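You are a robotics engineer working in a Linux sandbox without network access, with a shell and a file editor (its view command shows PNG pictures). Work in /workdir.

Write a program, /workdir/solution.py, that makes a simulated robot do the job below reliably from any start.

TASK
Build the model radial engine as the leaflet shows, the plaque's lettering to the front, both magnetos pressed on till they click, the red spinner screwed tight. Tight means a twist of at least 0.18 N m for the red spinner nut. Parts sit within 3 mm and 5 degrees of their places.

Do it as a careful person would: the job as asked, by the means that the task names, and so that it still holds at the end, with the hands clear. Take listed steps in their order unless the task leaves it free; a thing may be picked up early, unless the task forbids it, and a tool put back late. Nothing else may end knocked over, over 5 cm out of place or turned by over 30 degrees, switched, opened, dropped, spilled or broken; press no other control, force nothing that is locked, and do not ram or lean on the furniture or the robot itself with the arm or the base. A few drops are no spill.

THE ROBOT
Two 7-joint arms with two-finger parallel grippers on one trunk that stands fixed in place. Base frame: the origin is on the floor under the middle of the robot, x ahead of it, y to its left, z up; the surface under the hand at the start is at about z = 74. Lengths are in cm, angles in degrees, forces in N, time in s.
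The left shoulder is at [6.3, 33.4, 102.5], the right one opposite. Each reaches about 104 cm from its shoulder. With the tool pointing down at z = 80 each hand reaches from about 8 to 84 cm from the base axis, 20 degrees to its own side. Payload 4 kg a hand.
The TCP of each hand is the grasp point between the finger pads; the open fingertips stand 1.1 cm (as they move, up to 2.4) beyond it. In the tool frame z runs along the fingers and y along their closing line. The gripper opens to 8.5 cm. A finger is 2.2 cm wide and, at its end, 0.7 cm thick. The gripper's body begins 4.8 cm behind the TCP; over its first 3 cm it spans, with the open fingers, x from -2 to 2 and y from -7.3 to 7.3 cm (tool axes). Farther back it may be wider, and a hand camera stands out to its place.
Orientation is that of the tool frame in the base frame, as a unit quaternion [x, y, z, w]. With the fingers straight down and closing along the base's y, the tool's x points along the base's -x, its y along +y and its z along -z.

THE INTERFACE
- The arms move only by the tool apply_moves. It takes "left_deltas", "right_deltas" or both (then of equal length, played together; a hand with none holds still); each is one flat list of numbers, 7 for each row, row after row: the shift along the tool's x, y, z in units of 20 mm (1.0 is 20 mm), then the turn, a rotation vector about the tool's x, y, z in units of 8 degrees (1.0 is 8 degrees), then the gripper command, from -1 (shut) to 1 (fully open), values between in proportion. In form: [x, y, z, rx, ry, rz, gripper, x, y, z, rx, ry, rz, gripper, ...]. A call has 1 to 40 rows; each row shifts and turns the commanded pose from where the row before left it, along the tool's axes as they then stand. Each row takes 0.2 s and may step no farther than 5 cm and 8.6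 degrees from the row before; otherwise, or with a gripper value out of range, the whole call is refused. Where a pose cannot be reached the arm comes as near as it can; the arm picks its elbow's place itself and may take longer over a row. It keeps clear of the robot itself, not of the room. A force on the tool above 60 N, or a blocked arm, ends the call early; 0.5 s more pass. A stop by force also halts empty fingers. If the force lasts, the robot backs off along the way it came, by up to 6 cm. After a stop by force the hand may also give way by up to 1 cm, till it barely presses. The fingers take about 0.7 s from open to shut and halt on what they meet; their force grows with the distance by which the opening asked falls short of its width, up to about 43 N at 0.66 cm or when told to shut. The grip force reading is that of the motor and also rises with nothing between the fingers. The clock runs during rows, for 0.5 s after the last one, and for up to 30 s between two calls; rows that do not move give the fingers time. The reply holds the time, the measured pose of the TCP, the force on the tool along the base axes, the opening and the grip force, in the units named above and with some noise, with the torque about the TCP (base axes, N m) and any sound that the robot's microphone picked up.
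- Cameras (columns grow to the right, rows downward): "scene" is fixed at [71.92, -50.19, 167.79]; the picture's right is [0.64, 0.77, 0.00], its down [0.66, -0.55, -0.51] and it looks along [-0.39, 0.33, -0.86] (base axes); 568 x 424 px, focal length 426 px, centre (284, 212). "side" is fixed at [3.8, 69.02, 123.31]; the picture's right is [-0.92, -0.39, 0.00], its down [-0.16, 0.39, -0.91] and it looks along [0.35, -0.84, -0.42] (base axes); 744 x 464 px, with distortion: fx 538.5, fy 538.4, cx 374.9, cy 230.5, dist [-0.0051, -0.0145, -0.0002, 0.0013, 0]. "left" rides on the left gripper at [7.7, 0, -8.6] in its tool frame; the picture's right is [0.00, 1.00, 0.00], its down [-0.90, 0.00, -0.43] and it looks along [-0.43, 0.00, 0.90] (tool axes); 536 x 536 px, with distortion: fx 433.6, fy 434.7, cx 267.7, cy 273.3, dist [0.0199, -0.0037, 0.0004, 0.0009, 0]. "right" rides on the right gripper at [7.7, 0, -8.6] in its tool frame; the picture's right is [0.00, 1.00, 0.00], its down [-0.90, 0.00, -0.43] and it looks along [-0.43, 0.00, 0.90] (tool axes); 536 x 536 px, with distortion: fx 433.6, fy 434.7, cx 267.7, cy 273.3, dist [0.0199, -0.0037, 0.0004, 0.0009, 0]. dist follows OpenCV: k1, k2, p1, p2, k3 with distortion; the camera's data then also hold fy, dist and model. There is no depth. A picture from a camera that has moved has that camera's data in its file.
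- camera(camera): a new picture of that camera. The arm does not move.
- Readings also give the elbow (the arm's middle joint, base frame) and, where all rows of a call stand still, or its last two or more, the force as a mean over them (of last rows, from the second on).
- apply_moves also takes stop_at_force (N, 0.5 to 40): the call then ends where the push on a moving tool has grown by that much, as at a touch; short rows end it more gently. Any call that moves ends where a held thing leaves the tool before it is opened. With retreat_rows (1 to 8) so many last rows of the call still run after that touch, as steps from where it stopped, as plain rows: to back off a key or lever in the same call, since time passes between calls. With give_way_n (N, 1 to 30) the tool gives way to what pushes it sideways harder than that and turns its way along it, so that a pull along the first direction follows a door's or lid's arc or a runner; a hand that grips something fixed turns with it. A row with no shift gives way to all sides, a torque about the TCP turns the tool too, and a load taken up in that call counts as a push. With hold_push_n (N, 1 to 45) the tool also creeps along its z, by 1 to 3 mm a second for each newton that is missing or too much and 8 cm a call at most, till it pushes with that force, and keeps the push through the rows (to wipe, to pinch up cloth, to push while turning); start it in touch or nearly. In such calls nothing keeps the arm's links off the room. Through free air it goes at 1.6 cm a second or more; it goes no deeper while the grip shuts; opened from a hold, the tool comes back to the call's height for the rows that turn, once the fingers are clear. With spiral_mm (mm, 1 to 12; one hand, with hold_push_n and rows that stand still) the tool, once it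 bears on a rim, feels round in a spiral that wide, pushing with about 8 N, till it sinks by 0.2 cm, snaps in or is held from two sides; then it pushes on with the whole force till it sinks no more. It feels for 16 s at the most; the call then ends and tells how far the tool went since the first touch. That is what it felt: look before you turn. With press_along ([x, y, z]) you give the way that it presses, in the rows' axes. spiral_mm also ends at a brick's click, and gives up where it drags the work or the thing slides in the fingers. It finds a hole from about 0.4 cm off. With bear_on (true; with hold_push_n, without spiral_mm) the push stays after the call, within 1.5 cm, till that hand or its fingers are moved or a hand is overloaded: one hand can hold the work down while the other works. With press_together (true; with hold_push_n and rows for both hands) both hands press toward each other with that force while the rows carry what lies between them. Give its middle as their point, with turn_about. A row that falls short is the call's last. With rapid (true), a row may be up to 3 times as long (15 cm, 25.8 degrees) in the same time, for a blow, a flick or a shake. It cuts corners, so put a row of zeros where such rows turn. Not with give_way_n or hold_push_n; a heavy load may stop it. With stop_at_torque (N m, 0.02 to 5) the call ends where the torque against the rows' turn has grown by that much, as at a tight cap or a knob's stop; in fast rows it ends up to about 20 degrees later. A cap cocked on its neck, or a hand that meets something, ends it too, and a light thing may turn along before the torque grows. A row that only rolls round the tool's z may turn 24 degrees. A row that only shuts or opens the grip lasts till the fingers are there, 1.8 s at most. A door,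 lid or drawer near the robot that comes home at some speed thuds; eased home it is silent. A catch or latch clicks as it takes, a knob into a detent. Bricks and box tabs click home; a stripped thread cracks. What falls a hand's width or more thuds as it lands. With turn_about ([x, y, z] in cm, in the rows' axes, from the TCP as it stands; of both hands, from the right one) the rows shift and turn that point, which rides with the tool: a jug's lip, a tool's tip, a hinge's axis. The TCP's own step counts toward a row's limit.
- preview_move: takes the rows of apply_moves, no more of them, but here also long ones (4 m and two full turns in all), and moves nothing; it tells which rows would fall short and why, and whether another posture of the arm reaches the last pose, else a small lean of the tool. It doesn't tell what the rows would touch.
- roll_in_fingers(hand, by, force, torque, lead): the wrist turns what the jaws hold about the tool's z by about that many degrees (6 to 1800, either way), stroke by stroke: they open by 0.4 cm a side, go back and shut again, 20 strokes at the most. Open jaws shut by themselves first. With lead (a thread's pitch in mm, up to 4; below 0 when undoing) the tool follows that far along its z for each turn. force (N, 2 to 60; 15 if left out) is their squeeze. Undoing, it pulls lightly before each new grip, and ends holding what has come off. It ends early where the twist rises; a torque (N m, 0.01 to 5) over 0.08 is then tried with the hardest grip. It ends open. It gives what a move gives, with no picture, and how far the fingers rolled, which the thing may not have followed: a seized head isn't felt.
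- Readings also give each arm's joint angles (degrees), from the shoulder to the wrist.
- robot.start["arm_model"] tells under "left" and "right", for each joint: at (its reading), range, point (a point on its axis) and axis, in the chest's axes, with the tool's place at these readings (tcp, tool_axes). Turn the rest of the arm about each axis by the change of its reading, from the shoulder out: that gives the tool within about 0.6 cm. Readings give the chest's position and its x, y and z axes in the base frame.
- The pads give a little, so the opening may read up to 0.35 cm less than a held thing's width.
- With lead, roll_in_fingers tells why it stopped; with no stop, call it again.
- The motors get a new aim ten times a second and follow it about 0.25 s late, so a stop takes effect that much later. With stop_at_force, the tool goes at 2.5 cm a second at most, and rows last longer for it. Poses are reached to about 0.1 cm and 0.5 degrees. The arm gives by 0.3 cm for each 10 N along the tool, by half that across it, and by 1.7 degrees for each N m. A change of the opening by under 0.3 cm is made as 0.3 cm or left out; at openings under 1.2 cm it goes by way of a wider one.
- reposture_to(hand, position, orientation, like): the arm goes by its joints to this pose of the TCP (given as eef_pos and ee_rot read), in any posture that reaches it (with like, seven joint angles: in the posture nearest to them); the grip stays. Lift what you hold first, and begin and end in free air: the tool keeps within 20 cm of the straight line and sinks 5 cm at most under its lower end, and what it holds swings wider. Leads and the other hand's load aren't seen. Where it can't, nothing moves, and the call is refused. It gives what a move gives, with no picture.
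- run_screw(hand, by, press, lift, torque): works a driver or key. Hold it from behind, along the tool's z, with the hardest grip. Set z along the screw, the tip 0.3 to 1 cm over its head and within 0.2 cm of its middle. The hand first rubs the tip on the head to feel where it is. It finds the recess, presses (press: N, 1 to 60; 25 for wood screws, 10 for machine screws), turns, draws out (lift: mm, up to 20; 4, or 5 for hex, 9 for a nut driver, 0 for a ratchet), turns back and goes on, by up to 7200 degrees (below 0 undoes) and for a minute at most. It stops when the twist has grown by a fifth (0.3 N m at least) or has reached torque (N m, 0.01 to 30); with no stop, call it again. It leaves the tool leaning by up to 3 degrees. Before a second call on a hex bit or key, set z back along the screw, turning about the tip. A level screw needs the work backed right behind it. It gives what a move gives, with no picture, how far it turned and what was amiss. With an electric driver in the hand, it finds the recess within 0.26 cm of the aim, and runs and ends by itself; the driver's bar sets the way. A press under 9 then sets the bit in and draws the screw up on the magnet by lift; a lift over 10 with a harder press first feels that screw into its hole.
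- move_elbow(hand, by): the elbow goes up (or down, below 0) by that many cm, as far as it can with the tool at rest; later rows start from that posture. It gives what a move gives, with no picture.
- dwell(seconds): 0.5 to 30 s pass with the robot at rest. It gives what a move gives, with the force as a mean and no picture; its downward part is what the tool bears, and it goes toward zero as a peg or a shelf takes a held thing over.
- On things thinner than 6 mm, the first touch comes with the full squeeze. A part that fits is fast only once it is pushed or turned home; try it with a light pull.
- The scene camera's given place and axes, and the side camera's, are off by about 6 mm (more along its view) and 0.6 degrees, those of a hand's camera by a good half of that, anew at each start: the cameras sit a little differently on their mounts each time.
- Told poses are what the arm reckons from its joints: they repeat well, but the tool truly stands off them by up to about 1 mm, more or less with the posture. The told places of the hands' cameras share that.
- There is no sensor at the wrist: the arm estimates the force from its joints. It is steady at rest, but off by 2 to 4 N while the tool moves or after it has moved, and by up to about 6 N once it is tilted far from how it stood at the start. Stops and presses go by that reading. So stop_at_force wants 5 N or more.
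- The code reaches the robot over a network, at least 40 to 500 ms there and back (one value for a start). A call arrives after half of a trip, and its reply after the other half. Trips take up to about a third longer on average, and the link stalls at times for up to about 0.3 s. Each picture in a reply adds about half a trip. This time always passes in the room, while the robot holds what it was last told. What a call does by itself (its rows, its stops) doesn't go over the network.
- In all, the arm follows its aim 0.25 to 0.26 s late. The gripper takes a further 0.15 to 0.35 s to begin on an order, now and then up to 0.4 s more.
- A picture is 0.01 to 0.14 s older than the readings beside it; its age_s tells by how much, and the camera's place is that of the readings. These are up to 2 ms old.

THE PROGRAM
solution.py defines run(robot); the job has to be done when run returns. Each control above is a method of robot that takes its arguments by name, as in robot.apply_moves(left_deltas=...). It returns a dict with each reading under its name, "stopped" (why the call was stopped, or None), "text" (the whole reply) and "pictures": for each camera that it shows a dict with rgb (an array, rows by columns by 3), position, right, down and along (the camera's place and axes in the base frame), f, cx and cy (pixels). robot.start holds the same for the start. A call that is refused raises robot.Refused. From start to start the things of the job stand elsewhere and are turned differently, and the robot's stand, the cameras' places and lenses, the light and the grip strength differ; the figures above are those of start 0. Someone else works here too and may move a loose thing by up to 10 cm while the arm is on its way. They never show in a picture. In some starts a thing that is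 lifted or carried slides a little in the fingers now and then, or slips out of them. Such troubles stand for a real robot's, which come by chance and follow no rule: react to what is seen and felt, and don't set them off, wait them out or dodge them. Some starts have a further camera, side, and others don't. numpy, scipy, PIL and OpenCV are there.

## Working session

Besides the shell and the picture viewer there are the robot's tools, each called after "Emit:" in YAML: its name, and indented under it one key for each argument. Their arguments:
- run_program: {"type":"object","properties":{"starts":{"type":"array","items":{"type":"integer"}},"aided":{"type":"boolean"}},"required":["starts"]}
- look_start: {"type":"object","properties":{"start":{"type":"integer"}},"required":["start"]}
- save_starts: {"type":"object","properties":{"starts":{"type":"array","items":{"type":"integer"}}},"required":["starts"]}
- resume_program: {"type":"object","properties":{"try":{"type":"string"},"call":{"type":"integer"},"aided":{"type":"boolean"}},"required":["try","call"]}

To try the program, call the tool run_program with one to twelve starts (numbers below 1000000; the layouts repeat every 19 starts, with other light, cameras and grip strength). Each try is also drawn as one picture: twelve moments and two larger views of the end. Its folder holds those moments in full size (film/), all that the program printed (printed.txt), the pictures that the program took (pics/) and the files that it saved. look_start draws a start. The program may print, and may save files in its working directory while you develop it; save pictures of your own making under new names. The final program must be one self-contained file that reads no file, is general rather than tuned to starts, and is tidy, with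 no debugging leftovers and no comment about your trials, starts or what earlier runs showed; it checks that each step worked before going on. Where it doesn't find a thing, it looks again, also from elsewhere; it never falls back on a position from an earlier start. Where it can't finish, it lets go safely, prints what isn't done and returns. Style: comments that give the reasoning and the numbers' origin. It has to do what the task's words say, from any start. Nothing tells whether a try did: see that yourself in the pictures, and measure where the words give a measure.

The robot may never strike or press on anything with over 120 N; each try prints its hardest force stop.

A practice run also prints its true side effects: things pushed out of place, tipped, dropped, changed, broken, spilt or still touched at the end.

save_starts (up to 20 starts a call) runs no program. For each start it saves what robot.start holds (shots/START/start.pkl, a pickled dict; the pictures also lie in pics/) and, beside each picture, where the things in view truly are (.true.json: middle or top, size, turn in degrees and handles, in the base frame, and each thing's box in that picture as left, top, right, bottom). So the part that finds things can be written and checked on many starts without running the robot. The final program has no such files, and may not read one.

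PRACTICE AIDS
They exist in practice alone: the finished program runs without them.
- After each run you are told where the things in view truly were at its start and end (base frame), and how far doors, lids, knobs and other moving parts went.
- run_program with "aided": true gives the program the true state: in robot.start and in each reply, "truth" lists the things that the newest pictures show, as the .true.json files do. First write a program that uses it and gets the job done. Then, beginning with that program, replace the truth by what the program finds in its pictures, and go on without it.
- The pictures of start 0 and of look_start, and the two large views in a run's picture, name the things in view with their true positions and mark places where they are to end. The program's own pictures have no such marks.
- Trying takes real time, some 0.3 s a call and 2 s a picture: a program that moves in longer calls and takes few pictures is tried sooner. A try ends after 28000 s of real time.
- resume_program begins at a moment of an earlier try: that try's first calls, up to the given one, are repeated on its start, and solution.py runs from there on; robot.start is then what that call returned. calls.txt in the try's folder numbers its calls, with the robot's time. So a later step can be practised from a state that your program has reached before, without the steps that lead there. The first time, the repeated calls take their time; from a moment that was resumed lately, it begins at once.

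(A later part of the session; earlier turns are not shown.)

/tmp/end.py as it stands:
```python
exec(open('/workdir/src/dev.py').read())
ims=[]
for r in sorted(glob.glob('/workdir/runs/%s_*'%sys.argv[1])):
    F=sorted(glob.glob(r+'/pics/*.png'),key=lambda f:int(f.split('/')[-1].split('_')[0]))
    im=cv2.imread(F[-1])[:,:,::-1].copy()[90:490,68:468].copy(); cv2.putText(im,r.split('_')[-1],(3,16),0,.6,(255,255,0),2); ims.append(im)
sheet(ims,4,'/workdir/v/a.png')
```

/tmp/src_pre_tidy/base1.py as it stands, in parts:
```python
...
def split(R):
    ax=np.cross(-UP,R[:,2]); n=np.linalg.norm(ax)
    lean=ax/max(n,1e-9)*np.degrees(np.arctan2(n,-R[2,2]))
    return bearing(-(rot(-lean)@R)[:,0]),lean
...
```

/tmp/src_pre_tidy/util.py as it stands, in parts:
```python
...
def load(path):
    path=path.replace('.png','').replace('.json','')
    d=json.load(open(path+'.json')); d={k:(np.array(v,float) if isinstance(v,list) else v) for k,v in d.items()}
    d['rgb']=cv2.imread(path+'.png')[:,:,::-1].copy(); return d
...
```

```bash
cd /workdir && md5sum solution.py && cp solution.py /tmp/final_036.py; python3 /tmp/end.py 036; cp v/a.png v/end.png; python3 - <<'E'
import glob,json,cv2,numpy as np,os
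P=np.array([44.4,-25.6,76.3]); ims=[]
fs=sorted(glob.glob('runs/036_start5710/pics/*.png'),key=lambda f:int(os.path.basename(f).split('_')[0]))
for f in fs:
    n=int(os.path.basename(f).split('_')[0])
    if n<560: continue
    j=json.load(open(f[:-3]+'json')); d=P-j['position']; z=d@j['along']
    u,v=j['cx']+j['f']*(d@j['right'])/z,j['cy']+j['f']*(d@j['down'])/z; r=int(434*5/z)
    if z>0 and r<u<536-r and r<v<536-r:
        im=cv2.resize(cv2.imread(f)[int(v)-r:int(v)+r,int(u)-r:int(u)+r],(210,210),interpolation=cv2.INTER_CUBIC); cv2.putText(im,'%d z%d'%(n,z),(3,14),0,.5,(255,0,0),1); ims.append(im)
print(len(ims)); ims=ims[:35]
while len(ims)%7: ims.append(0*ims[0])
cv2.imwrite('v/a.png',np.vstack([np.hstack(ims[i:i+7]) for i in range(0,len(ims),7)]))
E
```

```text
e11e108c20235a705515034577c38201  solution.py
33
```

View /workdir/v/end.png

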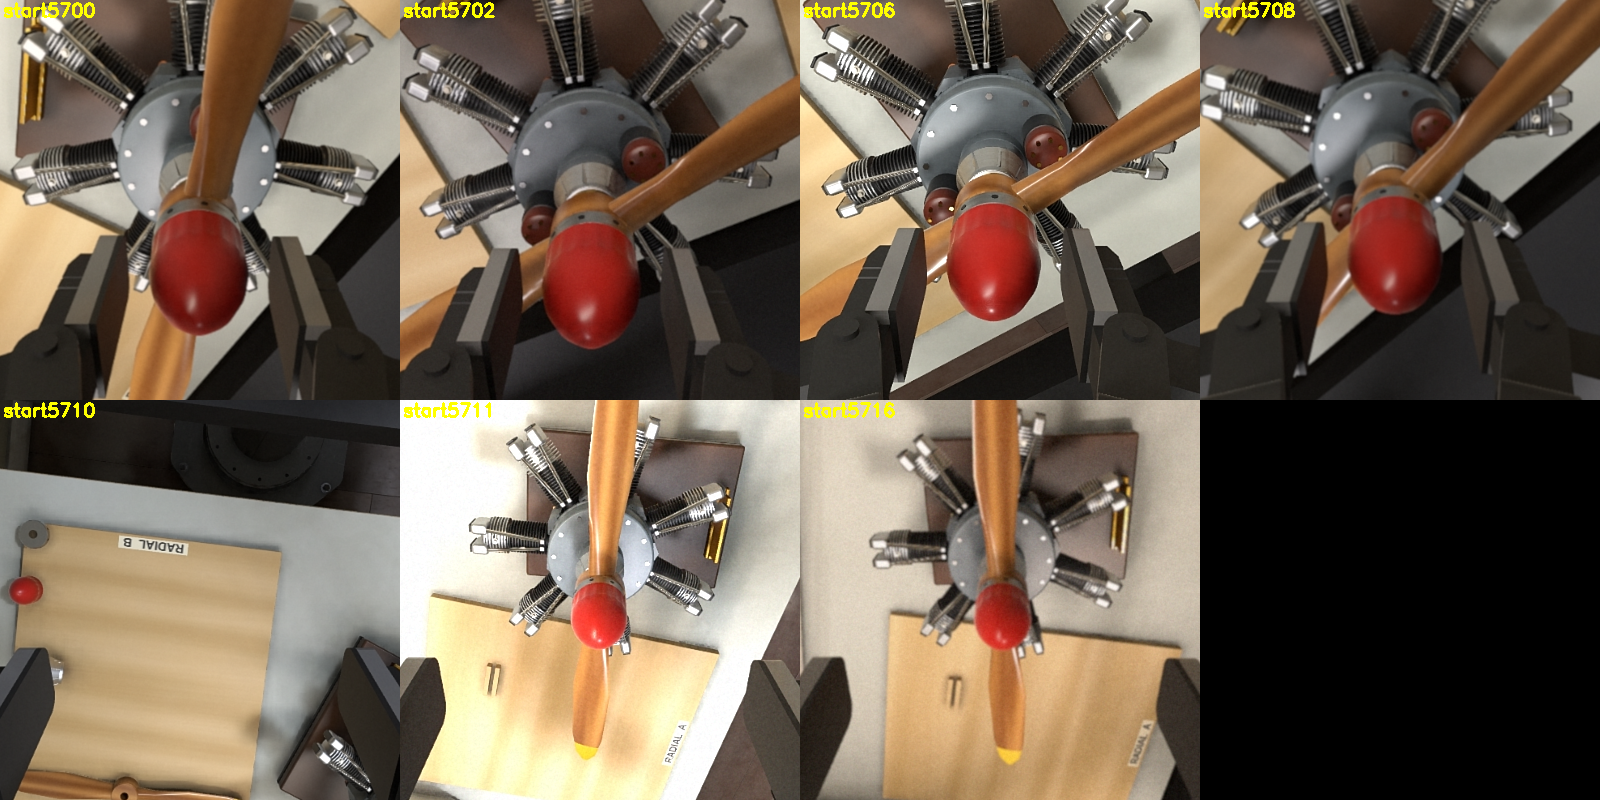

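View /workdir/v/a.png

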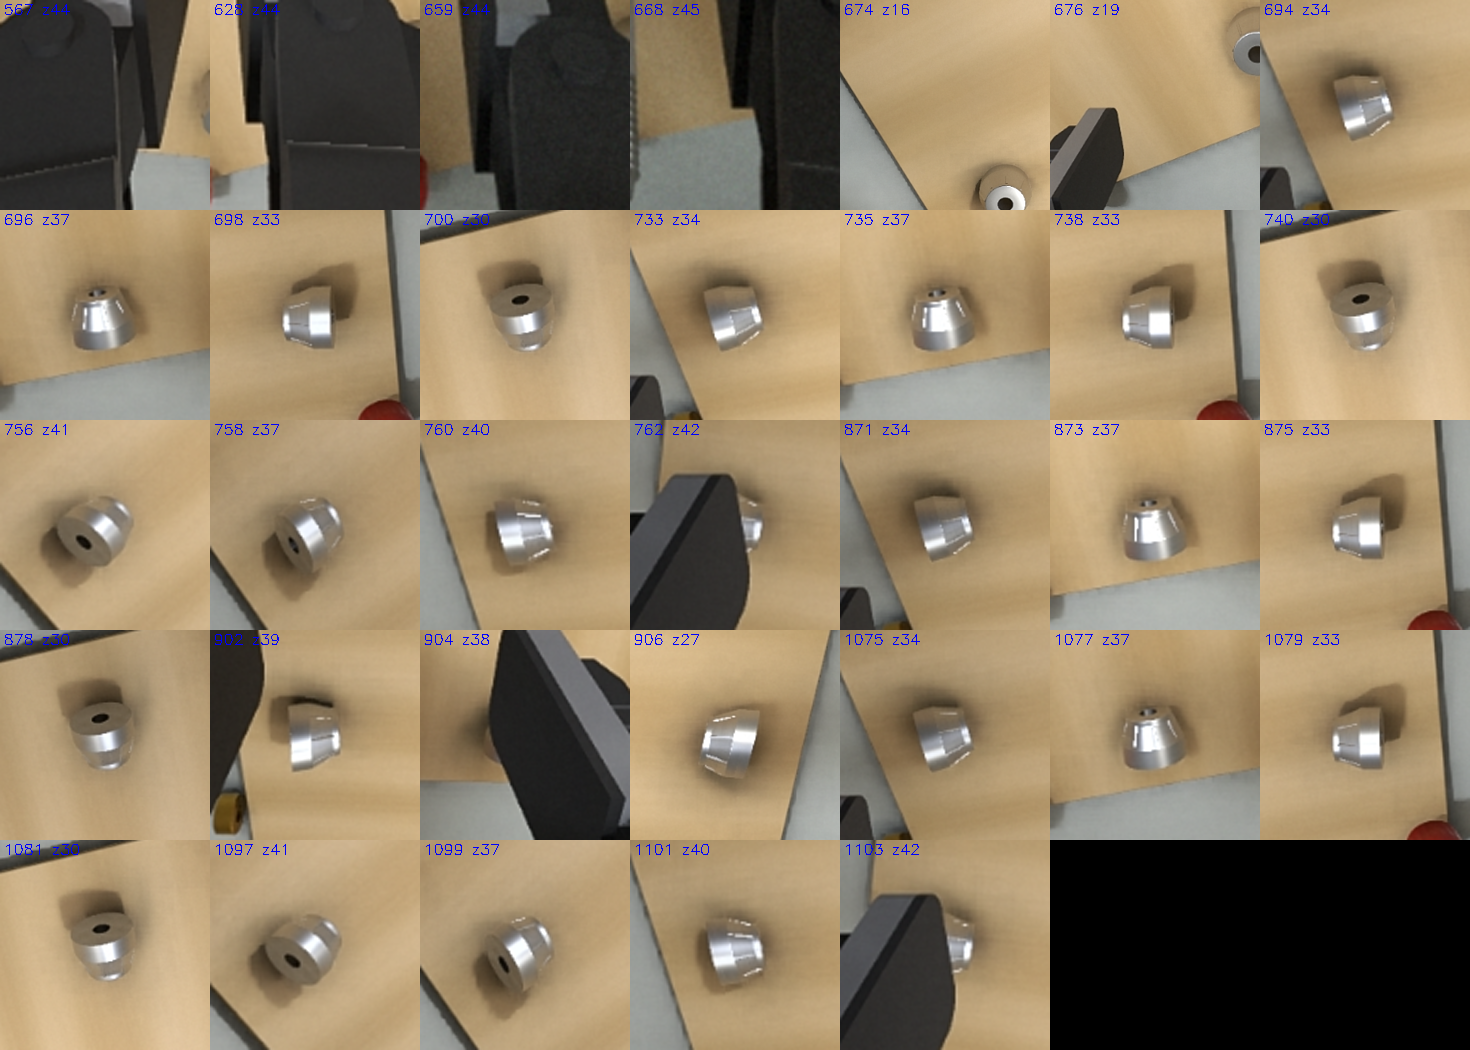

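```bash
cd /workdir && sed -n 1,307p src/p40_find.py; grep -n "def nose" -A12 src/p20_parts.py; sed -n '/^CLUES/,$p' src/p20_parts.py; cat /tmp/raw.py
```

```text
# ---------------------------------------------------------------------------
# Finding things whose place is not known
# ---------------------------------------------------------------------------


def rests(rolls, pitches=(0,)):
    """Ways to lie, as turns from upright."""
    return [rot(Y * pitch) @ rot(X * roll) for roll in rolls for pitch in pitches]


WASHER_RESTS = rests((0, 18, 36, 65, 90))  # flat, leaning on a board's edge, on its side
ROUND_RESTS = WASHER_RESTS + rests((107, 155, 180))
# For each thing: the colour that betrays it, the middle and radius of that patch, and the ways it may lie.
# Plainer things come later, when the others can no longer be taken for them.
CLUES = {"stand": ("walnut", (2.4, 0, DECK), 7, rests([0])),
         "board": ("wood", (0, 0, BOARD), 11, rests([0])),
         "propeller": ("brown", (0, 0, 0.7), 1.4, rests((0, -30, 30))),
         "front cover": ("slate", (0, 0, 1.8), 3, rests((0, 180, -10, 10)) + rests([0], (-10, 10))),
         "spinner": ("red", (0, 0, 1.4), 1.3, ROUND_RESTS + rests((122, 138))),
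         "cylinder": ("black", (2, 0, 0), 1.3, rests(range(0, 360, 45), (0, -18, 18)) + rests([0], [-90])),
         "magneto": ("maroon", (0, 0, 1.8), 0.8, ROUND_RESTS),
         "cam gear": ("brass", (0, 0, 0.7), 1.8, ROUND_RESTS),
         "plaque": ("brass", (0, 0, 1.4), 1.8, rests((0, 30, 90), (0, 55)) + rests([0], (90, -90))),
         "thrust collar": ("brass", (0, 0, 0.5), 1, WASHER_RESTS),
         "nose case": ("steel", (0, 0, 1.5), 1.3, ROUND_RESTS),
         "hub plate": ("steel", (0, 0, 0.5), 1.3, WASHER_RESTS)}
ROUND = ("spinner", "magneto", "cam gear", "thrust collar", "nose case", "hub plate")
SURE = 0.27  # true matches score 0.35 to 0.8, false ones less than 0.25


def bench_colour(views):
    """The colour of the pale bench top, which fills much of a survey picture, scaled to a mean of 1."""
    pixels = np.concatenate([view.tone[::6, ::6].reshape(-1, 3) for view in views])
    pixels = pixels[(pixels.min(1) > np.percentile(pixels.min(1), 60)) & (pixels.max(1) < 250)]
    colour = np.median(np.r_[pixels / pixels.mean(1, keepdims=True), [np.ones(3)]], axis=0)
    return colour / colour.mean()


def front_edge(views):
    """The x at which the dark floor ends and the bench begins."""
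    xs = np.arange(8, 60, 0.25)
    places = grid(xs, np.arange(-45, 45), [BENCH]).reshape(len(xs), -1, 3)
    dark, seen = 1.0, 1.0
    for view in views:
        uv = view.project(places)[0]
        dark, seen = dark + (sample(view.colour("black"), uv) * view.shows(uv)).sum(1), seen + view.shows(uv).sum(1)
    return xs[np.argmin((dark / seen)[4:] - (dark / seen)[:-4]) + 2]


def colour_match(shape, T, views, held=False):
    """The share of a shape's paint that the pictures show where it should be."""
    shares = []
    for view in views:
        at = view.tool @ T if held else T
        for colour, points in shape.sketch(apply(inv(at), view.camera[:3, 3]))[1]:
            uv = view.project(apply(at, points))[0]
            if view.shows(uv).any():
                shares.append(sample(view.colour(colour), uv[None, view.shows(uv)]).mean())
    return np.mean(shares) if shares else 0.0


def merit(found):
    """Of two fits that score alike, the better is the one that accounts for more edges, or stands upright."""
    return found.score * found.size ** 0.35 * (1 + 0.12 * (found.T[2, 2] > 0.95))


def best_fit(shape, guesses, views, slack=FREE, reaches=(6, 5, 4, 3, 2, 2), held=False, likely=lambda T: 1):
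    """The best of the fits from several guesses, scored by its edges and colours together."""
    fits = (fit(shape, T, views, slack, reaches, held) for T in guesses)
    return max((Fit(T, share * likely(T) * min(1, 0.4 + colour_match(shape, T, views, held)) / shape.crispness, size)
                for T, share, size in fits), key=merit)


def patches(name, views, allowed, ground=lambda places: BENCH + BOARD, step=0.3):
    """Places on the bench, likeliest first, where the thing's colour shows among corners or curves."""
    colour, _, radius, _ = CLUES[name]
    places = np.dstack(np.meshgrid(np.arange(8, 95, step), np.arange(-75, 70, step), [0.0], indexing="ij"))
    places[..., 2] = ground(places) + 0.9
    total, count = 0, 0.3
    for view in views:
        uv = view.project(places)[0]
        weight = view.shows(uv) * unit(view.camera[:3, 3] - places)[..., 2] ** 6 * 10  # steep views see best
        cue = sample(view.colour(colour), uv)
        if radius < 5:
            edges = [cv2.GaussianBlur(sample(worth, uv) / np.float32(255), (0, 0), radius / step * 0.7)
                     for worth in view.edges(1)]
            cue = cue * np.sort(edges, axis=0)[2]  # a small part has edges in most directions, a board's rim in few
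        total, count = total + weight * cue, count + weight
    inner, outer = (cv2.GaussianBlur(total / count * allowed(places), (0, 0), k * radius / step) for k in (0.7, 1.6))
    strength = inner - outer * (radius < 5)
    peaks = (strength == ndimage.maximum_filter(strength, 9)) & (strength > 0.1 * strength.max() + 1e-3)
    return places[peaks][np.argsort(-strength[peaks])]


def guesses(name, shape, place, views, grounds):
    """Slide sketches of the thing over the pictures round a place, in every way that it may lie; best first."""
    _, middle, radius, ways = CLUES[name]
    step = 0.22 + 0.06 * radius
    shifts = grid(*[np.arange(-6, 7) * step] * 2, [0])
    size = norm(shape.hull[:, :2] - middle[:2], axis=1).max()
    slides = [view.index(view.project(place + shifts)[0] - view.project(place)[0])[:, None] for view in views]
    found = []
    for way in ways:
        yaws = [0] if name in ROUND and abs(way[2, 2]) > 0.99 else span(0, 360, np.degrees(1.7 * step / size))[1:]
        for yaw, ground in itertools.product(yaws, grounds):
            height = ground - ((shape.hull - middle) @ way[2]).min()
            T = pose([*place[:2], height], rot(UP * yaw) @ way) @ pose(-np.array(middle))
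            score = 0.03 * len(views) * (way[2, 2] > 0.999)  # most things stand upright
            for view, slide in zip(views, slides):
                rows, paints = shape.sketch(apply(inv(T), view.camera[:3, 3]))
                _, uv, _, normal, weight = view.trace(rows, T)
                maps = view.edges(round(0.7 * step * view.focal[0] / norm(place - view.camera[:3, 3])))
                direction = np.round(bearing(normal) / 22.5).astype(int) % 8
                worth = maps.take(slide + view.index(uv) + direction * maps[0].size, mode="clip")
                score = score + worth @ weight / (weight.sum() + 5) / 255
                for colour, points in paints:
                    pixels = slide + view.index(view.project(apply(T, points))[0])
                    score = score + 0.3 * view.colour(colour).take(pixels, mode="clip").mean(1) / len(paints)
            found.append((score.max(), shifted(T, shifts[score.argmax()])))
    return [T for _, T in sorted(found, key=lambda guess: -guess[0])]


class Thing:
    """A shape at a pose; doubtful if it was only just recognised."""

    def __init__(self, name, T, shape=None, doubtful=False):
        self.name, self.T, self.shape, self.doubtful = name, T, shape or SHAPES[name], doubtful
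        self.tried = []  # tool poses with which it could not be picked up

    @property
    def middle(self):
        return apply(self.T, self.shape.middle)

    @property
    def hull(self):
        return apply(self.T, self.shape.hull)

    @property
    def tilt(self):
        return angle(self.T[:3, 2], UP)

    @property
    def lies_flat(self):
        """True only of a plaque that has fallen over: the thinnest other part is 0.8 cm high."""
        return np.ptp(self.hull[:, 2]) < 0.7

    def distance(self, points):
        return self.shape.distance_at(self.T, points)


class Bench:
    """What is known of the bench and of the things on it."""

    def __init__(self, front):
        self.front = front  # x of the bench's front edge
        self.stand = Thing("stand", None, stand_shape())  # its shape takes in each part that is fitted
        self.boards, self.fixtures, self.loose = [], [], []
        self.seats = {name: list(seats) for name, seats in SEATS.items()}  # those that are still empty
        self.overhead = [drum(1.5, 3, 6.5), drum(4.1, 7, CASE_TOP)]  # what may hide a loose part, in the stand's frame
        self.phantoms = []  # places where a close look did not bear out a far one
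        self.least = SURE  # the score from which a far look earns a close one

    def fill(self, name, seat):
        """Note that a part is on this seat."""
        shape = BLADES if name == "propeller" else SHAPES[name]
        self.seats[name] = [other for other in self.seats[name] if other is not seat]
        self.least = SURE
        self.stand.shape.add(shape, seat, drawn=name != "cylinder")
        if seat[2, 3] > GROOVE_TOP:
            self.overhead.append(apply(seat, shape.hull))

    def unobstructed(self, views, height=BENCH):
        """The views less the parts of the engine that may hide a thing at this height."""
        hulls = list(self.overhead) if height < BENCH + 7 else []
        if height < BENCH + SHAFT_TOP:
            hulls.append(drum(0.42, max(height - BENCH, CASE_TOP), SHAFT_TOP))
        return [view.without(apply(self.stand.T, hull) for hull in hulls) for view in views]

    def under_engine(self, thing):
        """Whether it is within a finger's room of the cylinders, which reach 9 cm from the shaft."""
        return norm((thing.middle - self.stand.T[:3, 3])[:2]) < 12

    def but(self, thing):
        """The bench as it would be without the thing."""
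        bench = copy.copy(self)
        bench.loose = [other for other in self.loose if other is not thing]
        return bench

    def ground(self, points):
        """The height of the bench, board or stand's deck under each point."""
        level = points * [1, 1, 0] + UP * (BENCH + BOARD / 2)
        heights = [(board.distance(level) < 0) * BOARD for board in self.boards]
        return BENCH + np.max(heights + [(STAND.distance_at(self.stand.T, level) < 0) * DECK], axis=0)

    def height(self, shape, T):
        """How far the shape's lowest point is over the ground."""
        points = apply(T, shape.hull)
        inward = points + 0.25 * unit(apply(T, shape.middle) - points)  # it may touch the side of a board
        return (points[:, 2] - self.ground(inward)).min()

    def room(self, points, but=None):
        """Each point's distance from the nearest thing."""
        things = [self.stand, *self.fixtures, *self.loose]
        return np.min([thing.distance(points) for thing in things if thing is not but], axis=0)

    def beyond(self, points):
        """How far each point is behind, to the left of and to the right of the boards."""
        corners = np.concatenate([board.hull for board in self.boards])
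        low, high = corners.min(0), corners.max(0)
        return points[..., 0] - high[0], points[..., 1] - high[1], low[1] - points[..., 1]

    def seeing(self, place, radius, views):
        """The three nearest views that show the place with this much around it."""
        def distance(view):
            return norm(view.camera[:3, 3] - place)

        def shows_it(view):
            return view.shows(view.project(place)[0], min(radius * view.focal[0] / distance(view), 90))
        return sorted(filter(shows_it, views), key=distance)[:3]

    def find_big(self, name, shape, views, most_views):
        """Fits of the stand or a board, best first."""
        fits = []
        for place in patches(name, views, lambda places: places[..., 0] > self.front + 1)[:4]:
            seeing = self.seeing(place, 11, views)[:most_views]
            # Where much of it is hidden, its middle may be well off that of the patch.
            for near in [place, *(place + 5.5 * flat(np.arange(0, 360, 60)))] if seeing else []:
                poses = guesses(name, shape, near, seeing, [BENCH])[:8]
                fits.append(best_fit(shape, poses, seeing, LEVEL, (12, 9, 7, 5, 4, 3, 2, 2)))
                if any(found.score > 1.5 * SURE for found in fits):
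                    break
        return sorted(fits, key=lambda found: -found.score)

    def find_fixture(self, name, places, yaws, views):
        """Slide the thing's lines over the pictures, at these places and turns. Where it fits, the hands keep off."""
        shape, scores = SHAPES[name], []
        for yaw in yaws:
            points, runs = np.split(shape.edges[::3, :6], 2, axis=1) @ rot(UP * -yaw)
            points, score, count = places[:, None] + points, 0, 20
            for view in views:
                uv, maps = view.project(points)[0], view.edges(4)
                direction = np.round(bearing(view.project(points + 0.1 * runs)[0] - uv) / 22.5 + 4).astype(int) % 8
                worth = maps.take(view.index(uv) + direction * maps[0].size, mode="clip") / 255
                score, count = score + (worth * view.shows(uv)).sum(1), count + view.shows(uv).sum(1)
            scores.append((score - 0.35 * count) / np.sqrt(count))  # by chance, a sample is worth less than 0.35
        best = zip(*np.unravel_index(np.argsort(scores, axis=None)[-12:], np.shape(scores)))
        found = max((fit(shape, pose(places[k], rot(UP * yaws[i])), views, (1, 1, 0.02, 1e-3, 1e-3, 2), (7, 5, 4, 3, 2))
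                     for i, k in best), key=merit)
        if found.score > SURE:
            self.fixtures.append(Thing(name, found.T))

    def find_fixtures(self, views):
        """The tub stands at the back, to the left of the boards, and the leaflet behind them."""
        places = grid(self.front + np.arange(30, 60, 0.7), np.arange(-30, 85, 0.7), [BENCH])
        behind, left, right = self.beyond(places)
        self.find_fixture("tub", places[np.abs(left - 19) < 7], [0], views)
        at_the_back = (np.abs(behind - 7) < 6) & (np.abs(left - right) < 36)
        self.find_fixture("leaflet", places[at_the_back], span(-18, 18, 2), views)

    def identify(self, name, place, views, known=None):
        """The best fit of a part round this place; it should rest on the ground, and outside the other things."""
        shape, others = SHAPES[name], [thing for thing in [self.stand, *self.loose] if thing is not known]

        def likely(T):
            core = apply(T, (shape.hull + shape.middle) / 2)
            resting = 0.6 + 0.4 / (1 + (self.height(shape, T) / 0.45) ** 4) if T[2, 3] < BENCH + 7 else 1
            alone = all(other.distance(core).min() > -0.1 for other in others)
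            return resting * alone * (1 if len(views) > 1 else 0.75)  # a single picture is easily matched by chance
        grounds = np.unique(self.ground(place + flat(np.arange(0, 360, 45.0)) * 2.5))
        poses = guesses(name, shape, place, views, grounds)[:8] + ([known.T] if known else [])
        found = best_fit(shape, poses, views, likely=likely)
        if found.score < 0.4 * SURE:
            return found
        # It may have settled on the wrong one of two edges that run side by side.
        ways, top = flat(np.arange(0, 360, 90)), pose(shape.middle + shape.half * UP)
        poses = [shifted(found.T, 0.25 * way) for way in ways]
        poses += [turned(found.T @ top, 11 * way) @ inv(top) for way in ways if known and name in ROUND]
        return best_fit(shape, [found.T, *poses], views, likely=likely)

    def missing(self, name):
        """How many parts of this kind are still needed and not known."""
        return len(self.seats.get(name, ())) - sum(thing.name == name for thing in self.loose)

    def find_missing(self, views, stray):
        """Add the parts that are needed and not yet known, up to this far behind the boards."""
        def allowed(places):
            behind, left, right = self.beyond(places)
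            near = (behind < stray) & (np.maximum(left, right) < stray + 6)
            return near & (places[..., 0] > self.front) & (self.room(places) > 0.6)
        known = [thing.hull for thing in self.loose + self.fixtures if thing.name != "rails"]
        views = [view.without(known) for view in self.unobstructed(views)]
        for name in CLUES:
            missing, fits = self.missing(name), []
            for place in patches(name, views, allowed, self.ground)[:missing + 4] if missing > 0 else []:
                seeing = self.seeing(place, 2.5, views)
                if seeing:
                    fits.append(self.identify(name, place, seeing))
                good = sum(found.score > 1.5 * SURE for found in fits)
                if CLUES[name][0] != "steel" and good >= missing + (missing > 1):
                    break  # steel is too common a colour to stop at the first good match
            for T, score, _ in sorted(fits, key=merit, reverse=True):
                thing = Thing(name, T, doubtful=score < 1.4 * SURE)
                phantom = thing.doubtful and any(norm(thing.middle - place) < 1.5 for place in self.phantoms)
                by_itself = self.room(thing.middle[None])[0] > min(0.5, thing.shape.half.min() - 0.25)
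                if self.missing(name) and score > self.least and by_itself and not phantom:
                    self.loose.append(thing)
169:def nose_shape():
170-    profile = [(1.5, 0), (1.5, 0.87), (1.09, 2.2)]
171-    return turned_shape(profile, profile[::2], {"steel": [(0.72, 2.2), (1.0, 0)]})
172-
173-
174-def magneto_shape():
175-    profile = [(0.9, 0), (0.9, 1.54), (0.86, 1.55), (0.86, 1.99), (0.65, 2.125), (0.2, 2.2)]
176-    paints = {"black": [(0.9, 0.4), (0.9, 0.9)], "maroon": [(0.3, 2.2), (0.86, 1.99), (0.86, 1.6)]}
177-    return turned_shape(profile, profile[:2] + profile[3:4], paints, 0)
178-
179-
180-def spinner_shape():
181-    band = [(1.368, 0), (1.368, 0.9)]
exec(open('/workdir/src/dev.py').read())
def files(d): return [f for f in sorted(glob.glob('/workdir/runs/'+d+'/pics/*.png'),key=lambda f:int(f.split('/')[-1].split('_')[0])) if '/000_' not in f]
def calls(d): return [l.split()[:2] for l in open('/workdir/runs/'+d+'/calls.txt') if l.strip().endswith('camera')]
class Raw:
    def __init__(s,d,stand,yaw):
        s.F=files(d); s.M={'left':Mount(),'right':Mount()}
        sv=[s.v(i) for i in range(8)]
        for m in s.M.values(): m.white=bench_colour([v for v in sv if v.mount is m])
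        s.b=b=Bench(front_edge(sv)); b.stand.T=truepose(dict(name='engine stand',centre=stand,yaw=yaw))[1]
        for k in (8,12):
            f=fit(STAND,b.stand.T,[s.v(i) for i in range(k,k+4)],(1,1,0.03,1e-3,1e-3,5),np.geomspace(45,1.8,24),calibrate=True); b.stand.T=f.T; print('cal %.2f'%f.score)
        for f in b.find_big('board',SHAPES['board'],sv,3):
            if f.score>SURE and all(apart(f.T,x.T)>20 for x in b.boards): b.boards.append(Thing('board',f.T))
    def v(s,i,gap=8.5):
        p=load(s.F[i]); m=s.M['left' if 'left' in s.F[i] else 'right']
        return View(p,m,View(p,m).told@inv(CAMERA),gap)
def desc(n,f,b): return '%.2f/%d %s axis %s h %.2f'%(f.score,f.size,apply(f.T,SHAPES[n].middle),f.T[:3,2],b.height(SHAPES[n],f.T))
```

```bash
cd /workdir && md5sum solution.py /tmp/final_036.py && python3 -m py_compile solution.py && echo compiles && wc -l solution.py && grep -nE "open\(|np\.load|pickle|imread|imwrite|\.save\(|truth" solution.py | head -20
```

```text
e11e108c20235a705515034577c38201  solution.py
e11e108c20235a705515034577c38201  /tmp/final_036.py
compiles
2092 solution.py
```

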